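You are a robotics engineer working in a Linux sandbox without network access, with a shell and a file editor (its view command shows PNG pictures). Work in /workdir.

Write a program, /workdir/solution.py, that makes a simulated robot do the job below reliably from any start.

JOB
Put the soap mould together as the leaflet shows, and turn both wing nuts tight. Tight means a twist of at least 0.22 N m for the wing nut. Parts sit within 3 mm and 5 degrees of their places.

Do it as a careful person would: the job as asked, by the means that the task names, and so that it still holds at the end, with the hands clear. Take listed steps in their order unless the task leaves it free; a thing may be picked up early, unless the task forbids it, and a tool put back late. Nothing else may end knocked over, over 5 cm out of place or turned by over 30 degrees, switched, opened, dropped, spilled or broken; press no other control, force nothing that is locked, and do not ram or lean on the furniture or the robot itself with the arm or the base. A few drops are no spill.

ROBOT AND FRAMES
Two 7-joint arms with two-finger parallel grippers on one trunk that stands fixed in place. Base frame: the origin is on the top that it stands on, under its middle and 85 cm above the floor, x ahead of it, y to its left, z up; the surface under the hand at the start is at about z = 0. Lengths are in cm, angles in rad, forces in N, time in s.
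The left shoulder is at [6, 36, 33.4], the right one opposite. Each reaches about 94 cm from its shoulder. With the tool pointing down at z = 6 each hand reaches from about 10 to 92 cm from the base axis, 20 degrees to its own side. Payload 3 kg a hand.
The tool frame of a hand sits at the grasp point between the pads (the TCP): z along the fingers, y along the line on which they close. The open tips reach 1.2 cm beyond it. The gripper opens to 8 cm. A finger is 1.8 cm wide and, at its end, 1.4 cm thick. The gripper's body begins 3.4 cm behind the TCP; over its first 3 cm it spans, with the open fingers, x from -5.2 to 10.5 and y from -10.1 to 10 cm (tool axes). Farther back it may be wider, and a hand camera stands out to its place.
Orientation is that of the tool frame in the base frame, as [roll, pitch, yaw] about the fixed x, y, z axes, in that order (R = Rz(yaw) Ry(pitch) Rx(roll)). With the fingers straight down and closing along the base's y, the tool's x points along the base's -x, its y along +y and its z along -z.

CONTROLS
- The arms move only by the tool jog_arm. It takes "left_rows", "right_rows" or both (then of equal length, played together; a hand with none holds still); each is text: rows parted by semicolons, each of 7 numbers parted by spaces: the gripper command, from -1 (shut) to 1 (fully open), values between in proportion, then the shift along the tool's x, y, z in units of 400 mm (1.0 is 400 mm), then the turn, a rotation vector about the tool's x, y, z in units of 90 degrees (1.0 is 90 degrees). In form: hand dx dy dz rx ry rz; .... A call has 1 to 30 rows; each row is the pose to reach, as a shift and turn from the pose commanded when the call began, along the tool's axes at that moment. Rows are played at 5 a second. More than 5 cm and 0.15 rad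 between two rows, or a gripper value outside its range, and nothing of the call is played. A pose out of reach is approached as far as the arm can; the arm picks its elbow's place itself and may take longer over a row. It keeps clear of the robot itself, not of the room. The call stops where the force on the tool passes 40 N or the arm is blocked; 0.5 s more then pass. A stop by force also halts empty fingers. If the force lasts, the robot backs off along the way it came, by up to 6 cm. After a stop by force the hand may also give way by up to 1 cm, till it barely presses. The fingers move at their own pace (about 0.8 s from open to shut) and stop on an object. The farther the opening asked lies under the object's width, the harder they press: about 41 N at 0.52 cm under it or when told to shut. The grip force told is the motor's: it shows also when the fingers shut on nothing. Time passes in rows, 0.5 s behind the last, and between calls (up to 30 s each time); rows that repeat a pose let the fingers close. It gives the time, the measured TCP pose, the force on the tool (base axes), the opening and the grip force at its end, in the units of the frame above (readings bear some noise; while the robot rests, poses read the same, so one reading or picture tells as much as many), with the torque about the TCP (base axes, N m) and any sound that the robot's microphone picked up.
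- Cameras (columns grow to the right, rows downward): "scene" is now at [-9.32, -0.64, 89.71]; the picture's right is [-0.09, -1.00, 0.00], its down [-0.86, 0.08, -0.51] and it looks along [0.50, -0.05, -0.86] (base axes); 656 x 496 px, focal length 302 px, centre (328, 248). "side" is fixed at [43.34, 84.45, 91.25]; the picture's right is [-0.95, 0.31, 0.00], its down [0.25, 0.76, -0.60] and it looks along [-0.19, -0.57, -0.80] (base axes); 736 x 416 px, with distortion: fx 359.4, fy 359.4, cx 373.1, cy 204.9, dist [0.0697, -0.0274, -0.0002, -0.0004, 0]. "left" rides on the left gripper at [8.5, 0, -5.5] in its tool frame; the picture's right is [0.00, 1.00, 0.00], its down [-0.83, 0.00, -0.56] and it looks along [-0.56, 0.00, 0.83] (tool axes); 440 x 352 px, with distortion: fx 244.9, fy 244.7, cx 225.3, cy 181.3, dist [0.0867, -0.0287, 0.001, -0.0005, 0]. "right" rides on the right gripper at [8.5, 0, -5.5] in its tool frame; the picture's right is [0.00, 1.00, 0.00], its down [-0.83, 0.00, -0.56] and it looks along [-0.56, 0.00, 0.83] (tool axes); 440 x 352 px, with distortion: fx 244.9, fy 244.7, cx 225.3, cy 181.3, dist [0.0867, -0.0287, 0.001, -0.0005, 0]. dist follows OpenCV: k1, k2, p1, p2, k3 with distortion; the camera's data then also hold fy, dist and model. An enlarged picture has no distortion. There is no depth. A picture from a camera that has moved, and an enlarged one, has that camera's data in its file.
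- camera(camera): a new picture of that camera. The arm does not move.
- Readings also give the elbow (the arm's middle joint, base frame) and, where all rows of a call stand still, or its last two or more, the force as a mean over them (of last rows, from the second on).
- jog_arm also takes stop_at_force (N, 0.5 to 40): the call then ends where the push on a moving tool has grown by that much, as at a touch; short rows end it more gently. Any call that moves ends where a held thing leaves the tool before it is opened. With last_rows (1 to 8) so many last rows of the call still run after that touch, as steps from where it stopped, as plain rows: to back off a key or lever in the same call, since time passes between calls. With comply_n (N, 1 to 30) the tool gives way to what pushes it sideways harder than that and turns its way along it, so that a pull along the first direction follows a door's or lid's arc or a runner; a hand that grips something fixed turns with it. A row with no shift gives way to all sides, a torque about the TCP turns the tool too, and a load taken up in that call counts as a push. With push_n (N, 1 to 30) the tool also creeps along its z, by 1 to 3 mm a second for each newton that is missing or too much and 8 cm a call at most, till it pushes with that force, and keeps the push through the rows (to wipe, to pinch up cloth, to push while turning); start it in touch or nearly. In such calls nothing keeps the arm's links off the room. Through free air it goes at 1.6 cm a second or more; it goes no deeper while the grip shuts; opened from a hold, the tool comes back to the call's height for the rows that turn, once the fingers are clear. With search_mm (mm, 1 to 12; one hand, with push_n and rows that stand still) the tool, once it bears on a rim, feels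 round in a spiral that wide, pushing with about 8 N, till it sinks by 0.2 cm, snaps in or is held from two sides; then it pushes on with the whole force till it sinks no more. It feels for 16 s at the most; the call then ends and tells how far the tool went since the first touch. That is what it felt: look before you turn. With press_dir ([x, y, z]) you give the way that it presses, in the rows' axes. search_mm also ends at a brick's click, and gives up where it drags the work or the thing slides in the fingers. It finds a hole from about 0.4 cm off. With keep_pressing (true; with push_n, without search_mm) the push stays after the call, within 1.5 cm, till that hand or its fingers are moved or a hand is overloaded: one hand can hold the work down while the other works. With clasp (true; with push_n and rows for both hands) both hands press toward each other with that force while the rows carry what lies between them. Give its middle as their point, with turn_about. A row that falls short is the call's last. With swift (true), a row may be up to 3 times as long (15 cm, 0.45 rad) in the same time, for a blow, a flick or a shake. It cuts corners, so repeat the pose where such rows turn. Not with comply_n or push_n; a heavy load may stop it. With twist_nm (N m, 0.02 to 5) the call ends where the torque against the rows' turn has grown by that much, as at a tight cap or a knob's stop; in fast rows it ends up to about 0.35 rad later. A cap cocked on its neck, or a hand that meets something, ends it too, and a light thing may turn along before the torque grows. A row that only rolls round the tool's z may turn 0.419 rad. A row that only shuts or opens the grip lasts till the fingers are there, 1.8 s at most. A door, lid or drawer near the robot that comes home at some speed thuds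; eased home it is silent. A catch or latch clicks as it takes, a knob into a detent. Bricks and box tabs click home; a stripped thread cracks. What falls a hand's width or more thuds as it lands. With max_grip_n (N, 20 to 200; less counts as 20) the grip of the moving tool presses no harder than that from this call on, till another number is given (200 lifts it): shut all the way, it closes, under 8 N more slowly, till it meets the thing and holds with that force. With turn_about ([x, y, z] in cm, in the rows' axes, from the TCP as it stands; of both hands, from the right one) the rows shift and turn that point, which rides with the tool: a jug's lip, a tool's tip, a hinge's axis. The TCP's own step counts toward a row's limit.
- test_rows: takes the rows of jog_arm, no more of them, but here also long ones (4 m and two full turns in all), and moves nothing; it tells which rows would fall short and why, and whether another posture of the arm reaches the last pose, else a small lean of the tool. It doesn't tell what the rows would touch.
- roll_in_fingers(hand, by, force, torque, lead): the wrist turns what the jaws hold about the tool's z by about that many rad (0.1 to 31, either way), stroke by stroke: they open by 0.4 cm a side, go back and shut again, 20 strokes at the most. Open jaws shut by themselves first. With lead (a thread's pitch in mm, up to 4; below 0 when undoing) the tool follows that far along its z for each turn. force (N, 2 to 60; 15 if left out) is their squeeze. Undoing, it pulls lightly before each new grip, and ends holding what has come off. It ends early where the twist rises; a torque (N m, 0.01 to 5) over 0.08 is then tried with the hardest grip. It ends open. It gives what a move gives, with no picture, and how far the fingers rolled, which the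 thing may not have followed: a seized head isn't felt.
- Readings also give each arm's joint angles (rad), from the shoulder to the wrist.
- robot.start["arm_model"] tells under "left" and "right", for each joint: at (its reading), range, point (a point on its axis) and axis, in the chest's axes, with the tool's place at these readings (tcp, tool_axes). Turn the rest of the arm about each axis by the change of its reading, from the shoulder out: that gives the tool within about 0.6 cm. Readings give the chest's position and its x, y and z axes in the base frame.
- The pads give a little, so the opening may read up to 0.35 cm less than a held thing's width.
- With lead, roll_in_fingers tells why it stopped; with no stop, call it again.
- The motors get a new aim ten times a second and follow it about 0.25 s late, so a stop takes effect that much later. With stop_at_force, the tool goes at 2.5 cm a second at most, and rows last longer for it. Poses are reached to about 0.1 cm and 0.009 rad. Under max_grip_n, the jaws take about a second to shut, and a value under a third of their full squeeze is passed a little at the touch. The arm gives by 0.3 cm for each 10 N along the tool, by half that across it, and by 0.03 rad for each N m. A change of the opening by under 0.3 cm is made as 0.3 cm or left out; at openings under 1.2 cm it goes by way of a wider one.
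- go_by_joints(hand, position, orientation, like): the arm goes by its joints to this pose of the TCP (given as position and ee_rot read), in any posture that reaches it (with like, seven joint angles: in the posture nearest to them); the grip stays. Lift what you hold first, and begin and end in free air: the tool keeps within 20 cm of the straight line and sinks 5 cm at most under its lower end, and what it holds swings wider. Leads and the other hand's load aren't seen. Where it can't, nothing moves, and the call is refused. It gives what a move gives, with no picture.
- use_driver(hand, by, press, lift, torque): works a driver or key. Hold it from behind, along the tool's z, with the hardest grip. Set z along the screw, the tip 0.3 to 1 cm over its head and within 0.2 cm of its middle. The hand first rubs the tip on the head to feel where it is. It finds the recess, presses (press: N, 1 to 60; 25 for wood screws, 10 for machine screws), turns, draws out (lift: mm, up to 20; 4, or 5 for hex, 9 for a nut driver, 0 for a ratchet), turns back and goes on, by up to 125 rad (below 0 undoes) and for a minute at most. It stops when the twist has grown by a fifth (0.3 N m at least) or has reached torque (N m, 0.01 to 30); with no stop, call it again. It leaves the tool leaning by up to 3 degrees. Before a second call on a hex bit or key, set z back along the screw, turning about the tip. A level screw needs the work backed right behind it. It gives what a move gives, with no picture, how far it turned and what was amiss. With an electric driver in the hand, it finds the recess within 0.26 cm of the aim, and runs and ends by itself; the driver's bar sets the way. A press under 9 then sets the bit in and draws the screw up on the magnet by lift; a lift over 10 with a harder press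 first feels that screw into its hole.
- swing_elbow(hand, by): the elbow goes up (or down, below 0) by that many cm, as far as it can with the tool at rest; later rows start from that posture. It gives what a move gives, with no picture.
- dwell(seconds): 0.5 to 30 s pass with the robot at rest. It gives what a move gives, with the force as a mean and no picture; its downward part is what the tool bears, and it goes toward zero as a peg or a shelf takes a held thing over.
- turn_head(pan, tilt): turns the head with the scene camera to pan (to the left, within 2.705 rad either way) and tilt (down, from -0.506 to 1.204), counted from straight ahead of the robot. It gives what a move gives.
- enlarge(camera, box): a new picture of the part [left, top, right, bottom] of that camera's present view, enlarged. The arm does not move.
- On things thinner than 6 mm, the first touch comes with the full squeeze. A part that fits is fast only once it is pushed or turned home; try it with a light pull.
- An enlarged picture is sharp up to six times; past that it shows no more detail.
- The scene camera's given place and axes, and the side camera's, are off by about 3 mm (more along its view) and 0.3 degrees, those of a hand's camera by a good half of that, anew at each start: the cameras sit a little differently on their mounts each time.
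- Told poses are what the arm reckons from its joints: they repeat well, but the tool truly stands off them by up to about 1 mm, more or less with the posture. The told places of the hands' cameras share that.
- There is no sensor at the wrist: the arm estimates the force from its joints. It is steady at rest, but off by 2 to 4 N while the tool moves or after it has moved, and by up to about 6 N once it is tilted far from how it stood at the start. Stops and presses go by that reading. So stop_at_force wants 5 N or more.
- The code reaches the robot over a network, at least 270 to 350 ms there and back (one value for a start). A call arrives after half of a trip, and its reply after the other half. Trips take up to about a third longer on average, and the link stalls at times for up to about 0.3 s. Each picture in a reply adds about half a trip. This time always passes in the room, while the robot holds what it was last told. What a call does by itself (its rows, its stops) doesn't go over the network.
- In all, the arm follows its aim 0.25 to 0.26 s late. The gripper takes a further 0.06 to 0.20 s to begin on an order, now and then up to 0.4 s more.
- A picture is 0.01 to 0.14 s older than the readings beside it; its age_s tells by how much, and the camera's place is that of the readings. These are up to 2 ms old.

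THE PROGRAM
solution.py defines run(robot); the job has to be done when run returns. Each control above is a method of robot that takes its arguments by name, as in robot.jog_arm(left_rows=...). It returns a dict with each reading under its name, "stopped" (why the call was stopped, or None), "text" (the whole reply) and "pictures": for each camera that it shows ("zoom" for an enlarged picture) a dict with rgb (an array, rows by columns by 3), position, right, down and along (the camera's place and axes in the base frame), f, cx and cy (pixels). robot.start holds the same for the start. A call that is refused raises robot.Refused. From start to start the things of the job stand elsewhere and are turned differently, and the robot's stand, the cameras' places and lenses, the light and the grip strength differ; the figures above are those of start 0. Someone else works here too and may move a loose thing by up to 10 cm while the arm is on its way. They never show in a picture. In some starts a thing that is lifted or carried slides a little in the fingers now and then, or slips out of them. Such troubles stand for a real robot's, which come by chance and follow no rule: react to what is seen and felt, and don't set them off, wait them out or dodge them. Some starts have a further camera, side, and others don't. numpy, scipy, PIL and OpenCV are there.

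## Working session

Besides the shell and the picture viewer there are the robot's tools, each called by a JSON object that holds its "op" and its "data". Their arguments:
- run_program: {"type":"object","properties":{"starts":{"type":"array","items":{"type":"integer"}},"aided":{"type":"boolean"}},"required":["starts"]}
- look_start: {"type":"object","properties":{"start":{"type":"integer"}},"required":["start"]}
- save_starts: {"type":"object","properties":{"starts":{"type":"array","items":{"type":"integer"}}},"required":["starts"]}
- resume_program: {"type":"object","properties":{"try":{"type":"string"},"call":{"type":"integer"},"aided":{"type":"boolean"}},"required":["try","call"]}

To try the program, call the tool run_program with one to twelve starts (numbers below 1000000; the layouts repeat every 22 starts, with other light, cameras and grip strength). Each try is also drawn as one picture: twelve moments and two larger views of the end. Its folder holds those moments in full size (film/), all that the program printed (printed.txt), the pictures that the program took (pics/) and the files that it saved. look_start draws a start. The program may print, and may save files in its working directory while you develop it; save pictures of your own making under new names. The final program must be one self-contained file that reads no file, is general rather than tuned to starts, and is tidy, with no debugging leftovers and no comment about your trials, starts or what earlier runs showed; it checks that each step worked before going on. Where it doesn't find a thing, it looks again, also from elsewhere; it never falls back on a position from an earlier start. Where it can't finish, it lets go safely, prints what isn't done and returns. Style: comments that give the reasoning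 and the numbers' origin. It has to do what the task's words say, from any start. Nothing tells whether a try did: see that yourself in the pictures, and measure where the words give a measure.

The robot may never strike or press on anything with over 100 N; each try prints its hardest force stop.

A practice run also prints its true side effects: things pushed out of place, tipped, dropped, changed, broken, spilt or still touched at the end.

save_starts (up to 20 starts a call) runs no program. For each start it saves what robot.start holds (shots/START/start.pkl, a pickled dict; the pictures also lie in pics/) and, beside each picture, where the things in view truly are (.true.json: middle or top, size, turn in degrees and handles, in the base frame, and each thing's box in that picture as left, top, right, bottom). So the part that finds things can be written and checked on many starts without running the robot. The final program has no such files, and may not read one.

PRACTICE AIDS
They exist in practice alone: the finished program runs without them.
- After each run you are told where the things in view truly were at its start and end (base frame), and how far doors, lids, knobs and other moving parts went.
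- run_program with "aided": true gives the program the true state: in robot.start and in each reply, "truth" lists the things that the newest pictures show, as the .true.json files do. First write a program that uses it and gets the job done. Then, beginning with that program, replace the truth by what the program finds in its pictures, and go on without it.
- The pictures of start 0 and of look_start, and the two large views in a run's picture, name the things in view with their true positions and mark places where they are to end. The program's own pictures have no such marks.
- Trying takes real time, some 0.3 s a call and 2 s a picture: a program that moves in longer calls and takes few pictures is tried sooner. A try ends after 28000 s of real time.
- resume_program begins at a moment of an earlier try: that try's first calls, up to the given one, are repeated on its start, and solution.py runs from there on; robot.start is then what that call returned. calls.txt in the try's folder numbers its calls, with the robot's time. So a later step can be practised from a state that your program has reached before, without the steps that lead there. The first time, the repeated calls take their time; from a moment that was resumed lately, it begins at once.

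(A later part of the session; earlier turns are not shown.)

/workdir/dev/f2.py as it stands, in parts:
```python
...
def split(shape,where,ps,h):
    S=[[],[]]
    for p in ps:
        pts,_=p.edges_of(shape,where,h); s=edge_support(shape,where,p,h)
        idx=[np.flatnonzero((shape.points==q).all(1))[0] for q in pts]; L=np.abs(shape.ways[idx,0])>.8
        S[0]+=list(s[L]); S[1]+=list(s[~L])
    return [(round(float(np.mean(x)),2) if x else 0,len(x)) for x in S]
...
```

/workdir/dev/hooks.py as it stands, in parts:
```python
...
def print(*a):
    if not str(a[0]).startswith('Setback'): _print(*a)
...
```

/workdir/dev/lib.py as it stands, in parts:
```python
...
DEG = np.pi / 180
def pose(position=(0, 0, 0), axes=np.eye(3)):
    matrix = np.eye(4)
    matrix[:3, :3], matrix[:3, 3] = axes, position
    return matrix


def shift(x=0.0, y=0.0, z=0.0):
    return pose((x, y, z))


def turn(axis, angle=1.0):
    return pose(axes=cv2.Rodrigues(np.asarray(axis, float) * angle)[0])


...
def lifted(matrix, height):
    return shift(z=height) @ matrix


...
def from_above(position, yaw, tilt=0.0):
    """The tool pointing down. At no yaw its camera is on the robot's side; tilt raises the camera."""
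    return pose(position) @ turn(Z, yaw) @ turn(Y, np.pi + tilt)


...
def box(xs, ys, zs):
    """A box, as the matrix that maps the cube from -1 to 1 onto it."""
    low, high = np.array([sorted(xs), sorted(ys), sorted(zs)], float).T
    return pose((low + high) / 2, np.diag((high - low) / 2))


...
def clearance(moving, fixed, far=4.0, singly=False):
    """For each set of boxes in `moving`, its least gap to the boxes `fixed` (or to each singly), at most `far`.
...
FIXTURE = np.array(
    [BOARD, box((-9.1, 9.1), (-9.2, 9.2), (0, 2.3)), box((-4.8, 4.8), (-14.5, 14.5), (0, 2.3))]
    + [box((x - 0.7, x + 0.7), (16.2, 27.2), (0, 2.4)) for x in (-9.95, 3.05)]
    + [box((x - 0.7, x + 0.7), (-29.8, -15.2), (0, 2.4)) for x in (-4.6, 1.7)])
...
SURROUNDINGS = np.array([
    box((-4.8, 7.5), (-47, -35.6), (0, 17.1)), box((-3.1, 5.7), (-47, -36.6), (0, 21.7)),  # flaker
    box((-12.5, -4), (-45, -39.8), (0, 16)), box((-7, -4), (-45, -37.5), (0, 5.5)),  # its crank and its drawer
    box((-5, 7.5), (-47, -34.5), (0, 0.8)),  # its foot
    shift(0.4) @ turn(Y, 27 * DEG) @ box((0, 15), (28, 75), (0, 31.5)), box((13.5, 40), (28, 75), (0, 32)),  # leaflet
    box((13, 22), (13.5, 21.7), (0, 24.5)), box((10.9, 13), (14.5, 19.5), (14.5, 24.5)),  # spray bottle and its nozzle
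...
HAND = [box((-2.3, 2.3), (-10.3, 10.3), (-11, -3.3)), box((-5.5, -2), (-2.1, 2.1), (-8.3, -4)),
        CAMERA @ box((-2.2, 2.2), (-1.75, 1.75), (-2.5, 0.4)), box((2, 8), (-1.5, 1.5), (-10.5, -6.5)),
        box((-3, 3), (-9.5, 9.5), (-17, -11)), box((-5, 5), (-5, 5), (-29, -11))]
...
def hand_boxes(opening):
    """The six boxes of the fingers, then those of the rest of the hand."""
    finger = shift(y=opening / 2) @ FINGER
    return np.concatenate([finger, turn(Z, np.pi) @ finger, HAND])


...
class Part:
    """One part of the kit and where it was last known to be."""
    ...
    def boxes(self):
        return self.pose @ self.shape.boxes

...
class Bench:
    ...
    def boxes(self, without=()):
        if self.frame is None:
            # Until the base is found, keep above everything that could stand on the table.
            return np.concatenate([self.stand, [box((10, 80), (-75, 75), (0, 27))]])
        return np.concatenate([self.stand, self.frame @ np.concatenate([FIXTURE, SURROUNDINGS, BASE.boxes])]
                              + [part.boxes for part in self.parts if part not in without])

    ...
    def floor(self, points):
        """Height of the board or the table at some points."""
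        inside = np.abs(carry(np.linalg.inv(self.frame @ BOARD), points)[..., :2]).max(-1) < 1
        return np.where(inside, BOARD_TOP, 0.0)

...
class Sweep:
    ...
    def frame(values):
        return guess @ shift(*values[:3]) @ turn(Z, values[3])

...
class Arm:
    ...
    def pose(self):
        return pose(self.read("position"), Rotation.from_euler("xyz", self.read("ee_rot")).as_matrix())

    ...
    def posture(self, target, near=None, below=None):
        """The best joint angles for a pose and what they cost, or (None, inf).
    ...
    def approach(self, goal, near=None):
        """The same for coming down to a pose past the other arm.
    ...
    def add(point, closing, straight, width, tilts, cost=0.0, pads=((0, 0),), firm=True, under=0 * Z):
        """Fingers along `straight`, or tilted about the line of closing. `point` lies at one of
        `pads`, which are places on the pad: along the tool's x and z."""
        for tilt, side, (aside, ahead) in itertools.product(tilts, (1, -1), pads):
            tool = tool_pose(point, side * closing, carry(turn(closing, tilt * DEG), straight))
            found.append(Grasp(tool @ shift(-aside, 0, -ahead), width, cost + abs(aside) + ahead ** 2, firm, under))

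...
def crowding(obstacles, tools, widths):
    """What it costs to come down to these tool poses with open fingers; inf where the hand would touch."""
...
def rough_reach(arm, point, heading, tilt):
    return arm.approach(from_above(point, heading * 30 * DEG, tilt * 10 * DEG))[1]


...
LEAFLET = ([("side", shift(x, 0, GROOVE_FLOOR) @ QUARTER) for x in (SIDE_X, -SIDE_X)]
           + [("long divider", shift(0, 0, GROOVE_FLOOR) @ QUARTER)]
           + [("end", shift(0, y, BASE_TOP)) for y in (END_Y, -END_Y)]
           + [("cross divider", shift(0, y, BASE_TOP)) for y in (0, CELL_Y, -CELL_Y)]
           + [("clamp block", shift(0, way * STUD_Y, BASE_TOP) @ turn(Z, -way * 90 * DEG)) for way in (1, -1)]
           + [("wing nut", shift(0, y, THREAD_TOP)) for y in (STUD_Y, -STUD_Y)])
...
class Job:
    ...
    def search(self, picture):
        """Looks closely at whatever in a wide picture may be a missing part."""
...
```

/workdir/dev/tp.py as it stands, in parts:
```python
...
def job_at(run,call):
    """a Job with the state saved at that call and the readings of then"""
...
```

```bash
cd /workdir && cat > /tmp/t6.py <<'E'
from tp import *
job=job_at('066_start232',44); b=job.bench
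b.frame=shift(31.75,3.1,b.frame[2,3])@turn(Z,-0.5*DEG); b.parts=[]
for kind,seat in LEAFLET[:10]:
    p=Part(kind,b.frame@seat); p.seat=seat; b.parts.append(p)
ob=b.boxes(); point=np.array([16.9,-29.7,0.8])
print('tilt',list(range(-70,71,10)))
for h in range(0,360,10):
    s=''
    for t in range(-70,71,10):
        tool=from_above(point+0.3*Z,h*DEG,t*DEG)@shift(np.clip(t/50,-.9,.9),0,-1.2)
        c=crowding(ob,[tool],[2])[0]
        if c==np.inf: s+='    .'
        else:
            l,r=job.left.approach(tool)[1],job.right.approach(tool)[1]
            room=clearance(np.array([lifted(tool,z)@HAND for z in (0,4,8)]),job.right.parked).min()
            s+=' L%3.1f'%l if l<np.inf else ' R%3.1f'%r if r<np.inf else '    p' if room<.5 else '    x'
    if s.strip(' .'): print('%3d'%h,s)
E
dev/py /tmp/t6.py; grep -n "def from_above" -A8 dev/src/*.py
```

```text
tilt [-70, -60, -50, -40, -30, -20, -10, 0, 10, 20, 30, 40, 50, 60, 70]
dev/src/10_geometry.py:70:def from_above(position, yaw, tilt=0.0):
dev/src/10_geometry.py-71-    """The tool pointing down. At no yaw its camera is on the robot's side; tilt raises the camera."""
dev/src/10_geometry.py-72-    return pose(position) @ turn(Z, yaw) @ turn(Y, np.pi + tilt)
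dev/src/10_geometry.py-73-
dev/src/10_geometry.py-74-
dev/src/10_geometry.py-75-def yaw_of(matrix):
dev/src/10_geometry.py-76-    return np.arctan2(matrix[1, 0], matrix[0, 0])
dev/src/10_geometry.py-77-
dev/src/10_geometry.py-78-
```

```bash
cd /workdir && cat > /tmp/t6.py <<'E'
from tp import *
job=job_at('066_start232',44); b=job.bench
b.frame=shift(31.75,3.1,b.frame[2,3])@turn(Z,-0.5*DEG); b.parts=[]
for kind,seat in LEAFLET[:10]:
    p=Part(kind,b.frame@seat); p.seat=seat; b.parts.append(p)
ob=b.boxes(); point=np.array([16.9,-29.7,0.8]); n0=len(b.stand)+len(FIXTURE); res=[]
H=hand_boxes(2.8)
for h in range(0,360,5):
  for t in range(-70,71,10):
    for roll in (0,-15,15,-30,30):
        tool=pose(point+0.3*Z)@turn(Z,h*DEG)@turn(X,roll*DEG)@turn(Y,np.pi+t*DEG)@shift(np.clip(t/50,-.9,.9),0,-1.2)
        g=clearance((tool@H[6:])[None],ob,2,singly=True)[0]
        g2=clearance(np.array([lifted(tool,z)@H[6:] for z in (1.5,3,5)]),ob,2,singly=True).min(0)
        res.append((g.min(),g.argmin()-n0,g2.min(),g2.argmin()-n0,h,t,roll,tool))
for rl in (0,15,30):
  print('roll',rl)
  for r in sorted([r for r in res if abs(r[6])==rl],key=lambda r:-r[0])[:12]:
    print('%.2f %d | up %.2f %d | h %d t %d roll %d'%r[:7],'L %.1f R %.1f'%(job.left.approach(r[7])[1],job.right.approach(r[7])[1]),'postures L %.1f R %.1f'%(job.left.posture(r[7])[1],job.right.posture(r[7])[1]))
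E
dev/py /tmp/t6.py
```

```text
roll 0
-0.00 -7 | up 0.40 -14 | h 70 t 50 roll 0 L 0.2 R inf postures L 0.2 R 1.4
-0.26 -14 | up -0.26 -14 | h 75 t 50 roll 0 L 0.3 R inf postures L 0.3 R 1.4
-0.31 0 | up -0.31 0 | h 65 t 50 roll 0 L 0.2 R inf postures L 0.2 R 1.2
-0.49 0 | up -0.49 0 | h 60 t 50 roll 0 L 0.2 R inf postures L 0.2 R 1.2
-0.74 0 | up -0.74 0 | h 235 t -30 roll 0 L 0.5 R inf postures L 0.5 R inf
-0.74 0 | up -0.74 0 | h 55 t 50 roll 0 L 0.2 R inf postures L 0.2 R 1.2
-0.79 -14 | up -0.70 -14 | h 240 t -30 roll 0 L 0.5 R inf postures L 0.5 R inf
-0.90 -14 | up -0.77 -14 | h 245 t -30 roll 0 L 0.6 R inf postures L 0.5 R inf
-0.91 -14 | up -0.91 -14 | h 80 t 50 roll 0 L 0.3 R inf postures L 0.3 R 1.5
-1.06 -11 | up -1.06 -11 | h 70 t 40 roll 0 L inf R inf postures L 1.1 R inf
-1.07 0 | up -1.07 0 | h 50 t 40 roll 0 L 0.7 R inf postures L 0.7 R inf
-1.07 0 | up -1.07 0 | h 50 t 50 roll 0 L 0.1 R inf postures L 0.1 R 1.1
roll 15
-0.34 -14 | up -0.34 -14 | h 225 t -30 roll 15 L 0.7 R inf postures L 0.6 R inf
-0.54 -7 | up -0.50 0 | h 45 t 50 roll -15 L 0.2 R inf postures L 0.2 R 1.1
-0.54 -7 | up -0.18 0 | h 50 t 50 roll -15 L 0.2 R inf postures L 0.2 R 1.1
-0.54 -7 | up 0.29 -10 | h 55 t 50 roll -15 L 0.2 R inf postures L 0.2 R 1.2
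-0.54 -7 | up -0.10 -10 | h 60 t 50 roll -15 L 0.2 R inf postures L 0.2 R 1.2
-0.54 -7 | up -0.45 -10 | h 65 t 50 roll -15 L 0.3 R inf postures L 0.3 R 1.4
-0.54 -7 | up 0.20 0 | h 70 t 50 roll 15 L 0.2 R inf postures L 0.2 R 1.1
-0.61 -2 | up -0.26 -14 | h 75 t 50 roll 15 L 0.2 R inf postures L 0.2 R 1.1
-0.63 -2 | up -0.34 -14 | h 220 t -30 roll 15 L 0.7 R inf postures L 0.6 R inf
-0.63 0 | up -0.63 0 | h 70 t 40 roll 15 L 0.3 R inf postures L 0.2 R inf
-0.68 -14 | up -0.68 -14 | h 230 t -30 roll 15 L 0.7 R inf postures L 0.6 R inf
-0.68 -10 | up -0.68 -10 | h 40 t 40 roll -15 L 0.5 R inf postures L 0.4 R inf
roll 30
-0.95 -32 | up -0.87 -14 | h 210 t -20 roll 30 L 0.6 R inf postures L 0.6 R inf
-1.08 -14 | up -1.08 -14 | h 215 t -20 roll 30 L 0.7 R inf postures L 0.7 R inf
-1.17 0 | up -1.17 0 | h 255 t -20 roll -30 L 0.3 R inf postures L 0.3 R inf
-1.26 -14 | up -1.26 -14 | h 180 t 0 roll 30 L 1.0 R inf postures L 0.6 R inf
-1.27 -14 | up -1.27 -14 | h 220 t -20 roll 30 L 0.9 R inf postures L 0.8 R inf
-1.35 -14 | up -0.62 -10 | h 260 t -20 roll -30 L 0.4 R inf postures L 0.4 R inf
-1.37 -14 | up -1.37 -14 | h 185 t 0 roll 30 L 1.4 R inf postures L 0.4 R inf
-1.41 -32 | up -0.86 2 | h 80 t 30 roll 30 L 0.6 R inf postures L 0.4 R inf
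-1.41 -32 | up 0.04 -14 | h 215 t -30 roll 30 L 1.6 R inf postures L 1.0 R inf
-1.41 -32 | up -0.16 -14 | h 220 t -30 roll 30 L 1.2 R inf postures L 1.2 R inf
-1.41 -32 | up -0.34 -14 | h 225 t -30 roll 30 L 1.4 R inf postures L 1.4 R inf
-1.41 -32 | up -0.82 -14 | h 230 t -30 roll 30 L inf R inf postures L inf R inf
```

```bash
cd /workdir && ls runs/071_start257/film; python - <<'E'
import cv2,glob,numpy as np
fs=sorted(glob.glob('/workdir/runs/071_start257/film/*')); a=cv2.imread(fs[-1]); print(a.shape)
calls=[l.split() for l in open('/workdir/runs/071_start257/calls.txt')]
en=[int(c[0]) for c in calls if c[3] in('enlarge','camera')]
z=dict(zip(en,sorted(glob.glob('/workdir/runs/071_start257/pics/*zoom*.png'))))
b=cv2.resize(cv2.imread(z[327]),None,fx=2,fy=2,interpolation=cv2.INTER_CUBIC)
a=cv2.imread([f for f in fs][11]); a=cv2.resize(a,None,fx=len(b)/len(a),fy=len(b)/len(a))
cv2.imwrite('/tmp/s.png',np.hstack([a[:len(b)],b[:len(a)]]))
E
```

```text
00_0s.png
01_47s.png
02_89s.png
03_129s.png
04_184s.png
05_258s.png
06_320s.png
07_442s.png
08_638s.png
09_788s.png
10_925s.png
11_1027s.png
(400, 640, 3)
```

View /tmp/s.png

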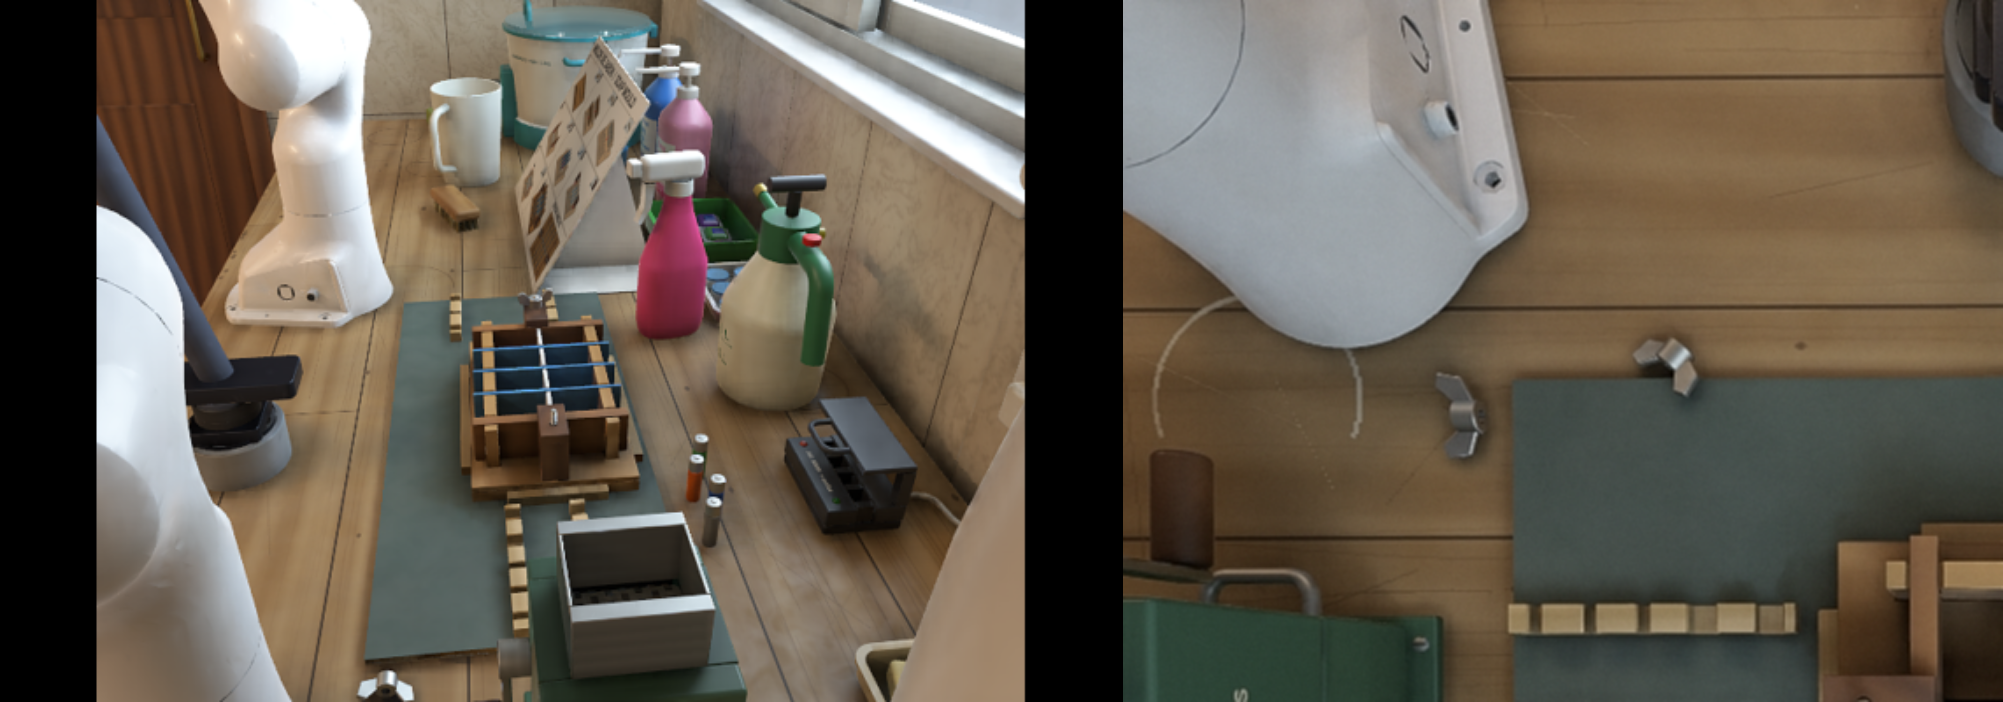

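```bash
cd /workdir && cat > dev/g30.py <<'E'
"""where on the floor can the fingers get round a nut, centred (.), 2.4 cm off centre (o), or with one finger (+)"""
from tp import *
import sys
job=job_at('066_start232',44); b=job.bench
fx,fy=map(float,sys.argv[1:3])
b.frame=shift(fx,fy,b.frame[2,3])@turn(Z,-0.5*DEG); b.parts=[]
for kind,seat in LEAFLET[:10]:
    p=Part(kind,b.frame@seat); p.seat=seat; b.parts.append(p)
ob=b.boxes(); xs=np.arange(4,31,1.2); ys=np.arange(-40,8,1.2)
HT=list(itertools.product(range(0,360,15),range(-30,61,15)))
tips=[]
for x in xs:
  for y in ys:
    pt=np.array([x,y,0.]); pt[2]=b.floor(pt)+0.6
    tools=np.array([from_above(pt,h*DEG,t*DEG)@shift(0.9*np.sign(t),0,-1.2) for h,t in HT])
    c=crowding(ob,tools,[3]*len(tools)); done=set()
    for k in c.argsort():
        if c[k]==np.inf: break
        h=HT[k][0]%180
        if h in done or (h%30 and len(done)>2): continue
        if any(rough_reach(a,tuple((pt/3.6).round()*3.6+2*Z),HT[k][0]/30,HT[k][1]/10)<6 for a in job.arms): done.add(h); tips.append((x,y,h))
tips=np.array(tips); ax=np.c_[np.cos(tips[:,2]*DEG),np.sin(tips[:,2]*DEG)]
print('     y from %.0f down to %.0f'%(ys[-1],ys[0]))
for x in xs[::-1]:
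    s=''
    for y in ys[::-1]:
        d=np.array([x,y])-tips[:,:2]; u=np.abs((d*ax).sum(1)); v=np.abs(d[:,0]*ax[:,1]-d[:,1]*ax[:,0])
        m=v[u<0.9].min() if (u<0.9).any() else 99
        solid=np.hypot(x-6,y+36)<8.3 or np.hypot(x,y)<6 or clearance(shift(x,y,1.5)@box((-.5,.5),(-.5,.5),(0,.1))[None],b.frame@np.concatenate([FIXTURE[1:],SURROUNDINGS[[0,3]]]))<0
        s+=' '+('#' if solid else '.' if m<0.7 else 'o' if m<2.5 else '+' if m<4.8 else 'X')
    print('%4.1f'%x,s)
E
(dev/py dev/g30.py 31.75 3.1 > /tmp/a1.txt &  dev/py dev/g30.py 36.7 -1.8 > /tmp/a2.txt; wait); cat /tmp/a1.txt /tmp/a2.txt
```

```text
     y from 7 down to -40
30.4  # # # # # # # # # # # # # # # # X o o o o . . . . o o o o + X X X # # # # # # #
29.2  # # # # # # # # # # # # # # # # X o o o o . . . . o o . . o X X X # # # # # # #
28.0  # # # # # # # # # # # # # # # # # # # # # # # # # # # # # o + + X # # # # # # #
26.8  # # # # # # # # # # # # # # # # # # # # # # # # # # # # # o + + X # # # # # # #
25.6  # # # # # # # # # # # # X X X X o o o o o . . . o o o o . o + + X X # # # # # #
24.4  # # # # # # # # # # # # X X + o o . . . . . . . . . . . . o + X X X # # # # # #
23.2  # # # # # # # # # # # # + o . . . . . . . . . . . . . . . . + X X X X X X X X X
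22.0  X X X X X X X X X X X o o o . . . . . . . . . . . . . . . o + X X X X X X X X X
20.8  . . . . . . . . . . . . . . . . . . . . . . . . . . . . . o + X X X X X X X X X
19.6  . . . . . . . . . . . . . . . . . . . . . . . . . . . . . o + + X X X X X X X X
18.4  . . . . . . . . . . . . . . . . . . . . . . . . . . . . . o + + X X X X X X X X
17.2  . . . . . . . . . . . . . . . . . . . . . . . . . . . . . o + + X X X X X X X X
16.0  . . . . . . . . . . . . . . . . . . . . . . . . . . . . . o + X X X X X X X X X
14.8  . . o o o o o o o o o . o o o o o o o o o o o o o o o . . o X X X X X X X X X X
13.6  . . . o o + + + o o . . . . . . . . . . . . . . o o o o o X X X X # # # # # # X
12.4  . . o o + + X + o o . . . . . . . . . . . . . . o o + + X X X X # # # # # # # #
11.2  . . o o + X X + o o . . . . . . . . . . . . . . . o o X X X X # # # # # # # # #
10.0  . o o + + X X + + o o . . . . . . . . . . . . . . . o X X X # # # # # # # # # #
 8.8  . o o + X X X X + o o . . . . . . . . . . . . . . . o + X X # # # # # # # # # #
 7.6  . o + + X X X X X + o o . . . . . . . . . . . . . . o + X # # # # # # # # # # #
 6.4  . o X X X X X X X + o o . . . . . . . . . . . . . . + X X # # # # # # # # # # #
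 5.2  o X X X # # # # # X + o . . . . . . . . . . . . . o X X X # # # # # # # # # # #
 4.0  X X # # # # # # # # X X o . . . . o . . . . o . . o X X X # # # # # # # # # # #
     y from 7 down to -40
30.4  # # # # # # # # # # # # # # # # X X X o + + o o o . . . o o o + . o o X X X # #
29.2  # # # # # # # # # # # # # # # # X X X o o . . . . . . . . . . . . o o X X X # #
28.0  # # # # # # # # # # # # # # # # + o . . . . . . . . . . . . . . . . . X X X X X
26.8  o o o + + + + + + o o o o o o o o o . . . . . . . . . . . . . . . . . o X X X X
25.6  . . . . . . . . . . . . . . . . . . . . . . . . . . . . . . . . . o o + X X X X
24.4  . . . . . . . . . . . . . . . . . . . . . . . . . . . . . . . . . o o + X X X X
23.2  . . . . . . . . . . . . . . . . . . . . . . . . . . . . . . . . . o + + X X X X
22.0  . . . . . . . . . . . . . . . . . . . . . . . . . . . . . . . . . o o + X X X X
20.8  . . . . . . . . . . . . . . . . . . . . . . . . . . . . . . . . . o + + X X X X
19.6  . . . . . . . . . . . . . . . . . . . . . . . . . . . . . . o o o X X X X X X X
18.4  . . . . . . . . . . . . . . . . . . . . . . . . . . . . . o o + X X X X X X X X
17.2  . . . . . . . . . . . . . . . . . . . . . . . . . . . . o + + + X X X X X X X X
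16.0  . . . . . . . . . . . . . . . . . . . . . . . . . . . . o X X X X X X X X X X X
14.8  . . . . . . . . . . . . . . . . . . . . . . . . . . . . + + X X X X X X X X X X
13.6  . . . . . . . . . . . . . . . . . . . . . . . . . . . o + X X X X # # # # # # X
12.4  . . . . . . . . . . . . . . . . . . . . . . . . . . . o + X X X # # # # # # # #
11.2  . . . . . . . . . . . . . . . . . . . . . . . . . . o + X X X # # # # # # # # #
10.0  . . o o + + + + o o . . . . . . . . . . . . . . . . o + X X # # # # # # # # # #
 8.8  . . o o + X X + o o o . . . . . . . . . . . . . . . o + X X # # # # # # # # # #
 7.6  . o o + X X X X X o o . . . . . . . . . . . . . . . o + X # # # # # # # # # # #
 6.4  . o X X X X X X X + + o . . . . . . . . . . . . . . + X X # # # # # # # # # # #
 5.2  o X X X # # # # # X + o . . . . . . . . . . . . . o X X X # # # # # # # # # # #
 4.0  X X # # # # # # # # X X o . . . . o . . . . o . . o X X X # # # # # # # # # # #
```

```bash
cd /workdir && ls runs/*/log.txt | wc -l; grep -l "left the tool" runs/0[3-6]*/log.txt | tr '\n' ' '; P="left the tool|set_down|take|confirm|put_in" W=200 dev/lg 066_start233 280 420 | head -40
```

```text
143
runs/030_start0/log.txt runs/030_start12/log.txt runs/030_start13/log.txt runs/030_start14/log.txt runs/030_start20/log.txt runs/030_start3/log.txt runs/031_start0/log.txt runs/031_start1/log.txt runs/031_start12/log.txt runs/031_start16/log.txt runs/031_start5/log.txt runs/032_start10/log.txt runs/032_start11/log.txt runs/032_start13/log.txt runs/032_start18/log.txt runs/032_start3/log.txt runs/032_start6/log.txt runs/032_start7/log.txt runs/032_start8/log.txt runs/032_start9/log.txt runs/033_start22/log.txt runs/033_start23/log.txt runs/033_start24/log.txt runs/033_start26/log.txt runs/033_start34/log.txt runs/033_start36/log.txt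 runs/033_start37/log.txt runs/033_start38/log.txt runs/033_start41/log.txt runs/033_start42/log.txt runs/033_start43/log.txt runs/034_start44/log.txt runs/034_start45/log.txt runs/034_start49/log.txt runs/034_start50/log.txt runs/034_start51/log.txt runs/034_start53/log.txt runs/034_start55/log.txt runs/034_start60/log.txt runs/034_start61/log.txt runs/034_start64/log.txt runs/034_start82/log.txt runs/035_start61/log.txt runs/036_start104/log.txt runs/036_start83/log.txt runs/036_start84/log.txt runs/036_start85/log.txt runs/036_start86/log.txt runs/036_start87/log.txt runs/036_start90/log.txt runs/036_start91/log.txt runs/037_start100/log.txt runs/037_start101/log.txt runs/037_start89/log.txt runs/037_start92/log.txt runs/037_start93/log.txt runs/037_start94/log.txt runs/037_start95/log.txt runs/037_start97/log.txt runs/038_start89/log.txt runs/039_start104/log.txt runs/040_start105/log.txt runs/040_start108/log.txt runs/040_start111/log.txt runs/040_start115/log.txt runs/040_start126/log.txt runs/040_start133/log.txt runs/040_start45/log.txt runs/040_start89/log.txt runs/042_start136/log.txt runs/042_start137/log.txt runs/042_start138/log.txt runs/042_start141/log.txt runs/043_start142/log.txt runs/043_start143/log.txt runs/043_start144/log.txt runs/043_start145/log.txt runs/043_start146/log.txt runs/043_start147/log.txt runs/043_start148/log.txt runs/043_start149/log.txt runs/044_start146/log.txt runs/044_start150/log.txt runs/044_start151/log.txt runs/044_start152/log.txt runs/044_start153/log.txt runs/044_start154/log.txt runs/044_start155/log.txt runs/044_start156/log.txt runs/048_start170/log.txt runs/053_start181/log.txt runs/059_start205/log.txt runs/059_start206/log.txt runs/059_start209/log.txt runs/059_start210/log.txt runs/064_start228/log.txt runs/064_start229/log.txt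 runs/064_start230/log.txt runs/064_start231/log.txt runs/065_start155/log.txt runs/066_start232/log.txt runs/066_start233/log.txt runs/066_start234/log.txt runs/066_start235/log.txt runs/066_start236/log.txt runs/066_start237/log.txt runs/067_start233/log.txt runs/068_start233/log.txt  282 509.1 put_in [ 0. -11.45 2.7 ] r[ 0. 0. 90.]
 302 542.8 take left nut c15.2 at[0.18 1.03 0.73] w1.46 tilt 6->6 from [-13.96 -14.08 1.73] r[ 90. -16. -158.2] to [-13.52 -21.9 1.73] r[ 90. -16. 150.1]
 310 588.4 set_down [-13.52 -21.9 1.73] r[ 90. -16. 150.1]
 322 606.2 take left nut c11.0 at[0.21 0.73 1.98] w4.05 tilt 40->-30 from [-13.5 -21.88 1.73] r[ 90. -16. 147.] to [-12.65 -21. 1.2 ] r[ 19.3 -5.4 -74.9]
 330 636.1 set_down [-12.65 -21. 1.2 ] r[ 19.3 -5.4 -74.9]
 335 646.9 . go_ l [ 23.91 -27.62 14.97] F [-1.1 1.1 0.4] M [ 0.08 -0.11 0.22] w 0.0 stopped (left hand): the held thing left the tool; the commanded pose is now the measured 
 335 646.9 recover SETBACK the left arm was stopped on its way: stopped (left hand): the held thing left the tool; the commanded pose is now the measured one
 354 681.3 take left nut c17.6 at[-0.15 0.54 1.21] w4.05 tilt 0->0 from [-12.84 -26.89 1.73] r[90. 16. 95.2] to [-14.04 -21. 1.73] r[90. 16. 90.1]
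 364 713.9 set_down [-14.04 -21. 1.73] r[90. 16. 90.1]
 376 729.3 take left nut c12.4 at[-0.2 0.7 1.58] w4.05 tilt -20->40 from [-14.05 -21.25 1.73] r[90. 16. 91.2] to [-12.74 -20.55 1.33] r[ 29. 7.9 -43.9]
 384 756.4 set_down [-12.74 -20.55 1.33] r[ 29. 7.9 -43.9]
 386 759.4 . go_ l [ 23.8 -27.88 9.2 ] F [-0.5 -0.6 2.2] M [ 0.16 -0.29 0.08] w 0.0 stopped (left hand): the held thing left the tool; the commanded pose is now the measured 
 386 759.4 recover SETBACK the left arm was stopped on its way: stopped (left hand): the held thing left the tool; the commanded pose is now the measured one
 392 768.3 take left nut c12.4 at[-0.21 0.73 1.78] w4.05 tilt 30->-30 from [-12.94 -22.62 1.73] r[90. 16. 92.6] to [-10.26 -20.55 1.33] r[29. 7.9 16.1]
 400 795.4 set_down [-10.26 -20.55 1.33] r[29. 7.9 16.1]
 414 818.1 take left nut c0.8 at[0. 0. 1.95] w4.10 tilt 0->0 from [-10.28 -20.4 0.93] r[ -0. 0. -174.5] to [ 0. 11.45 8.7 ] r[ 0. 0. -120.]
```

```bash
cd /workdir && head -c 1500 runs/066_start233/log.txt | head -8; grep -n -i "frame" runs/066_start233/log.txt | head -3; cat > dev/g31.py <<'E'
"""where nuts went after they left the fingers, against the move that was under way (mould frame)"""
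import glob,re,numpy as np,collections
num=lambda s:np.array(s.split(),float)
rows=[]; spots=collections.Counter()
for f in sorted(glob.glob('/workdir/runs/0[3-6]*/log.txt')):
    if int(f.split('/')[-2][:3])<34: continue
    last=None; slipped=None
    for l in open(f):
        m=re.search(r'take (\w+) nut c.*tilt (-?\d+)->(-?\d+) from \[([^\]]*)\].* to \[([^\]]*)\]',l)
        if m:
            a,b=num(m[4]),num(m[5])
            if slipped is not None: rows.append((f.split('/')[-2],*last,slipped,a)); slipped=None
            last=(a,b)
            if b[2]<4: spots[tuple(np.round(b[:2]/(3.3,6)+(0,.5)).astype(int).tolist())]+=1
        elif ' take ' in l: last=None
        elif last is not None and 'left the tool' in l and ' . ' in l:
            slipped=num(re.search(r'\[([^\]]*)\]',l)[1])
    if slipped is not None: rows.append((f.split('/')[-2],*last,slipped,np.full(3,np.nan)))
np.set_printoptions(precision=0,suppress=True)
d=[]
for r,a,b,s,n in rows:
    t=np.clip((n-a)[:2]@(b-a)[:2]/max((b-a)[:2]@(b-a)[:2],.1),0,1); off=(n-a-t*(b-a))[:2]; d.append((np.linalg.norm(off),b[2]<4,s[2]))
d=np.array(d); print(len(d),'lost',np.isnan(d[:,0]).sum(),[r[0] for r in rows if np.isnan(r[4][0])])
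for k in (1,0): print('to floor' if k else 'to stud',np.sort(d[d[:,1]==k,0]),'height',np.sort(d[d[:,1]==k,2]))
print({(round(k[0]*3.3),k[1]*6-3):v for k,v in spots.most_common()})
E
python dev/g31.py
```

```text
   1    1.9 . jog l [59.06 12.19 38.05] F [-1.2 -0.3  1.3] M [ 0.23 -0.25  0.03] w 8.0   
   2    4.0 . jog r [ 49.31 -35.99  38.02] F [ 0.9 -0.2  0.9] M [0.01 0.17 0.  ] w 8.0   
   3    6.8 . go_ r [ 33.26 -75.39  43.47] F [ 0.2 -0.6  1.3] M [0.11 0.05 0.1 ] w 8.0   
   4    8.7 . go_ l [34.89 -2.99 40.68] F [-0.8 -0.8  1.7] M [ 0.11 -0.4   0.17] w 8.0   
   8    8.7 fit_pose -> MOULD 0.71 [36.82 -6.63 -0.02] r[-0.   0.  -0.2] moved [ 0.3  -0.14 -0.02 -0.    0.   -0.16] 0.0s
   8    8.7 calibrate left
   9   13.5   . go_ l [ 37.54 -13.4   23.57] F [-0.7  0.4  0.6] M [-0.1  -0.16  0.23] w 8.0   
  11   16.9   . go_ l [36.83 -7.3  24.35] F [-0.5 -1.1  1.1] M [0.17 0.05 0.21] w 8.0   Traceback (most recent call last):
  File "/workdir/dev/g31.py", line 23, in <module>
    d=np.array(d); print(len(d),'lost',np.isnan(d[:,0]).sum(),[r[0] for r in rows if np.isnan(r[4][0])])
                                                ~^^^^^
IndexError: too many indices for array: array is 1-dimensional, but 2 were indexed
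```

```bash
cd /workdir && grep " take " runs/066_start233/log.txt | tail -1; sed -i 's/    for l in open(f):/    for l in (" ".join(x.split()).replace("wing nut","nut") for x in open(f)):/' dev/g31.py; python dev/g31.py
```

```text
 525 1052.5   take left wing nut c21.8 at[-0.29  1.77 -0.02] w1.40 tilt -30->-30 from [-19.28 -22.03   0.83] r[ 90.1  16.  -15.5] to [-10.9  -20.48   1.73] r[90.1 16.  60.1]Traceback (most recent call last):
  File "/workdir/dev/g31.py", line 18, in <module>
    if slipped is not None: rows.append((f.split('/')[-2],*last,slipped,np.full(3,np.nan)))
                                        ^^^^^^^^^^^^^^^^^^^^^^^^^^^^^^^^^^^^^^^^^^^^^^^^^^
TypeError: Value after * must be an iterable, not NoneType
```

```bash
cd /workdir && sed -i "s/elif ' take ' in l: last=None/elif ' take ' in l and ' from ' in l: last=slipped=None/" dev/g31.py; python dev/g31.py
```

```text
150 lost 71 ['034_start44', '034_start45', '034_start49', '034_start50', '034_start51', '034_start53', '034_start55', '034_start60', '034_start61', '034_start64', '034_start82', '035_start61', '036_start83', '036_start84', '036_start86', '036_start87', '036_start90', '036_start91', '037_start100', '037_start101', '037_start89', '037_start92', '037_start93', '037_start94', '037_start97', '038_start89', '039_start104', '040_start105', '040_start108', '040_start111', '040_start115', '040_start126', '040_start133', '040_start45', '040_start89', '042_start136', '042_start137', '042_start138', '042_start141', '043_start142', '043_start143', '043_start144', '043_start145', '043_start146', '043_start147', '043_start148', '043_start149', '044_start146', '044_start150', '044_start151', '044_start152', '044_start153', '044_start154', '044_start155', '044_start156', '048_start170', '053_start181',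 '059_start205', '059_start206', '059_start209', '059_start210', '064_start228', '064_start229', '064_start231', '065_start155', '066_start232', '066_start234', '066_start235', '066_start236', '066_start237', '068_start233']
to floor [ 0.  0.  0.  1.  1.  1.  1.  1.  2.  2.  3.  3.  3.  3.  4.  5.  5.  8.
  8. 10. nan] height [ 3.  3.  5.  7.  7.  7.  7.  8.  8.  9.  9.  9. 11. 12. 13. 15. 15. 15.
 16. 17. 18.]
to stud [ 1.  1.  2.  2.  2.  3.  4.  4.  5.  5.  5.  5.  5.  5.  5.  5.  5.  6.
  6.  6.  6.  7.  7.  7.  7.  7.  7.  7.  7.  7.  8.  8.  8.  8.  9.  9.
 10. 10. 10. 10. 10. 10. 10. 13. 13. 13. 13. 15. 17. 17. 17. 17. 18. 18.
 21. 22. 23. 29. 40. nan nan nan nan nan nan nan nan nan nan nan nan nan
 nan nan nan nan nan nan nan nan nan nan nan nan nan nan nan nan nan nan
 nan nan nan nan nan nan nan nan nan nan nan nan nan nan nan nan nan nan
 nan nan nan nan nan nan nan nan nan nan nan nan nan nan nan nan nan nan
 nan nan nan] height [ 3.  3.  3. 10. 10. 10. 10. 10. 10. 10. 10. 10. 10. 10. 10. 10. 10. 10.
 10. 10. 10. 10. 10. 10. 10. 10. 10. 10. 10. 10. 10. 10. 10. 10. 10. 10.
 10. 10. 10. 10. 10. 10. 10. 10. 10. 10. 10. 10. 10. 10. 10. 10. 10. 10.
 10. 10. 10. 10. 10. 10. 10. 10. 10. 10. 10. 10. 10. 10. 10. 10. 10. 10.
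 10. 10. 10. 10. 10. 10. 10. 10. 10. 10. 10. 10. 10. 10. 10. 10. 10. 10.
 10. 10. 10. 10. 10. 10. 10. 10. 10. 10. 10. 10. 10. 10. 10. 10. 10. 10.
 10. 10. 10. 10. 10. 10. 10. 10. 10. 10. 10. 10. 10. 10. 10. 10. 10. 10.
 10. 10. 10.]
{(-13, -21): 185, (-13, -15): 21, (-10, -21): 20, (-13, 21): 11, (-23, -15): 11, (-20, -9): 11, (-13, -27): 9, (-13, 3): 9, (-23, -9): 8, (-10, -27): 7, (-13, 9): 6, (-20, 9): 6, (-20, -15): 5, (-13, -9): 5, (-20, 3): 2, (-20, -21): 2, (-20, -3): 2, (-13, 15): 1, (-23, -21): 1}
```

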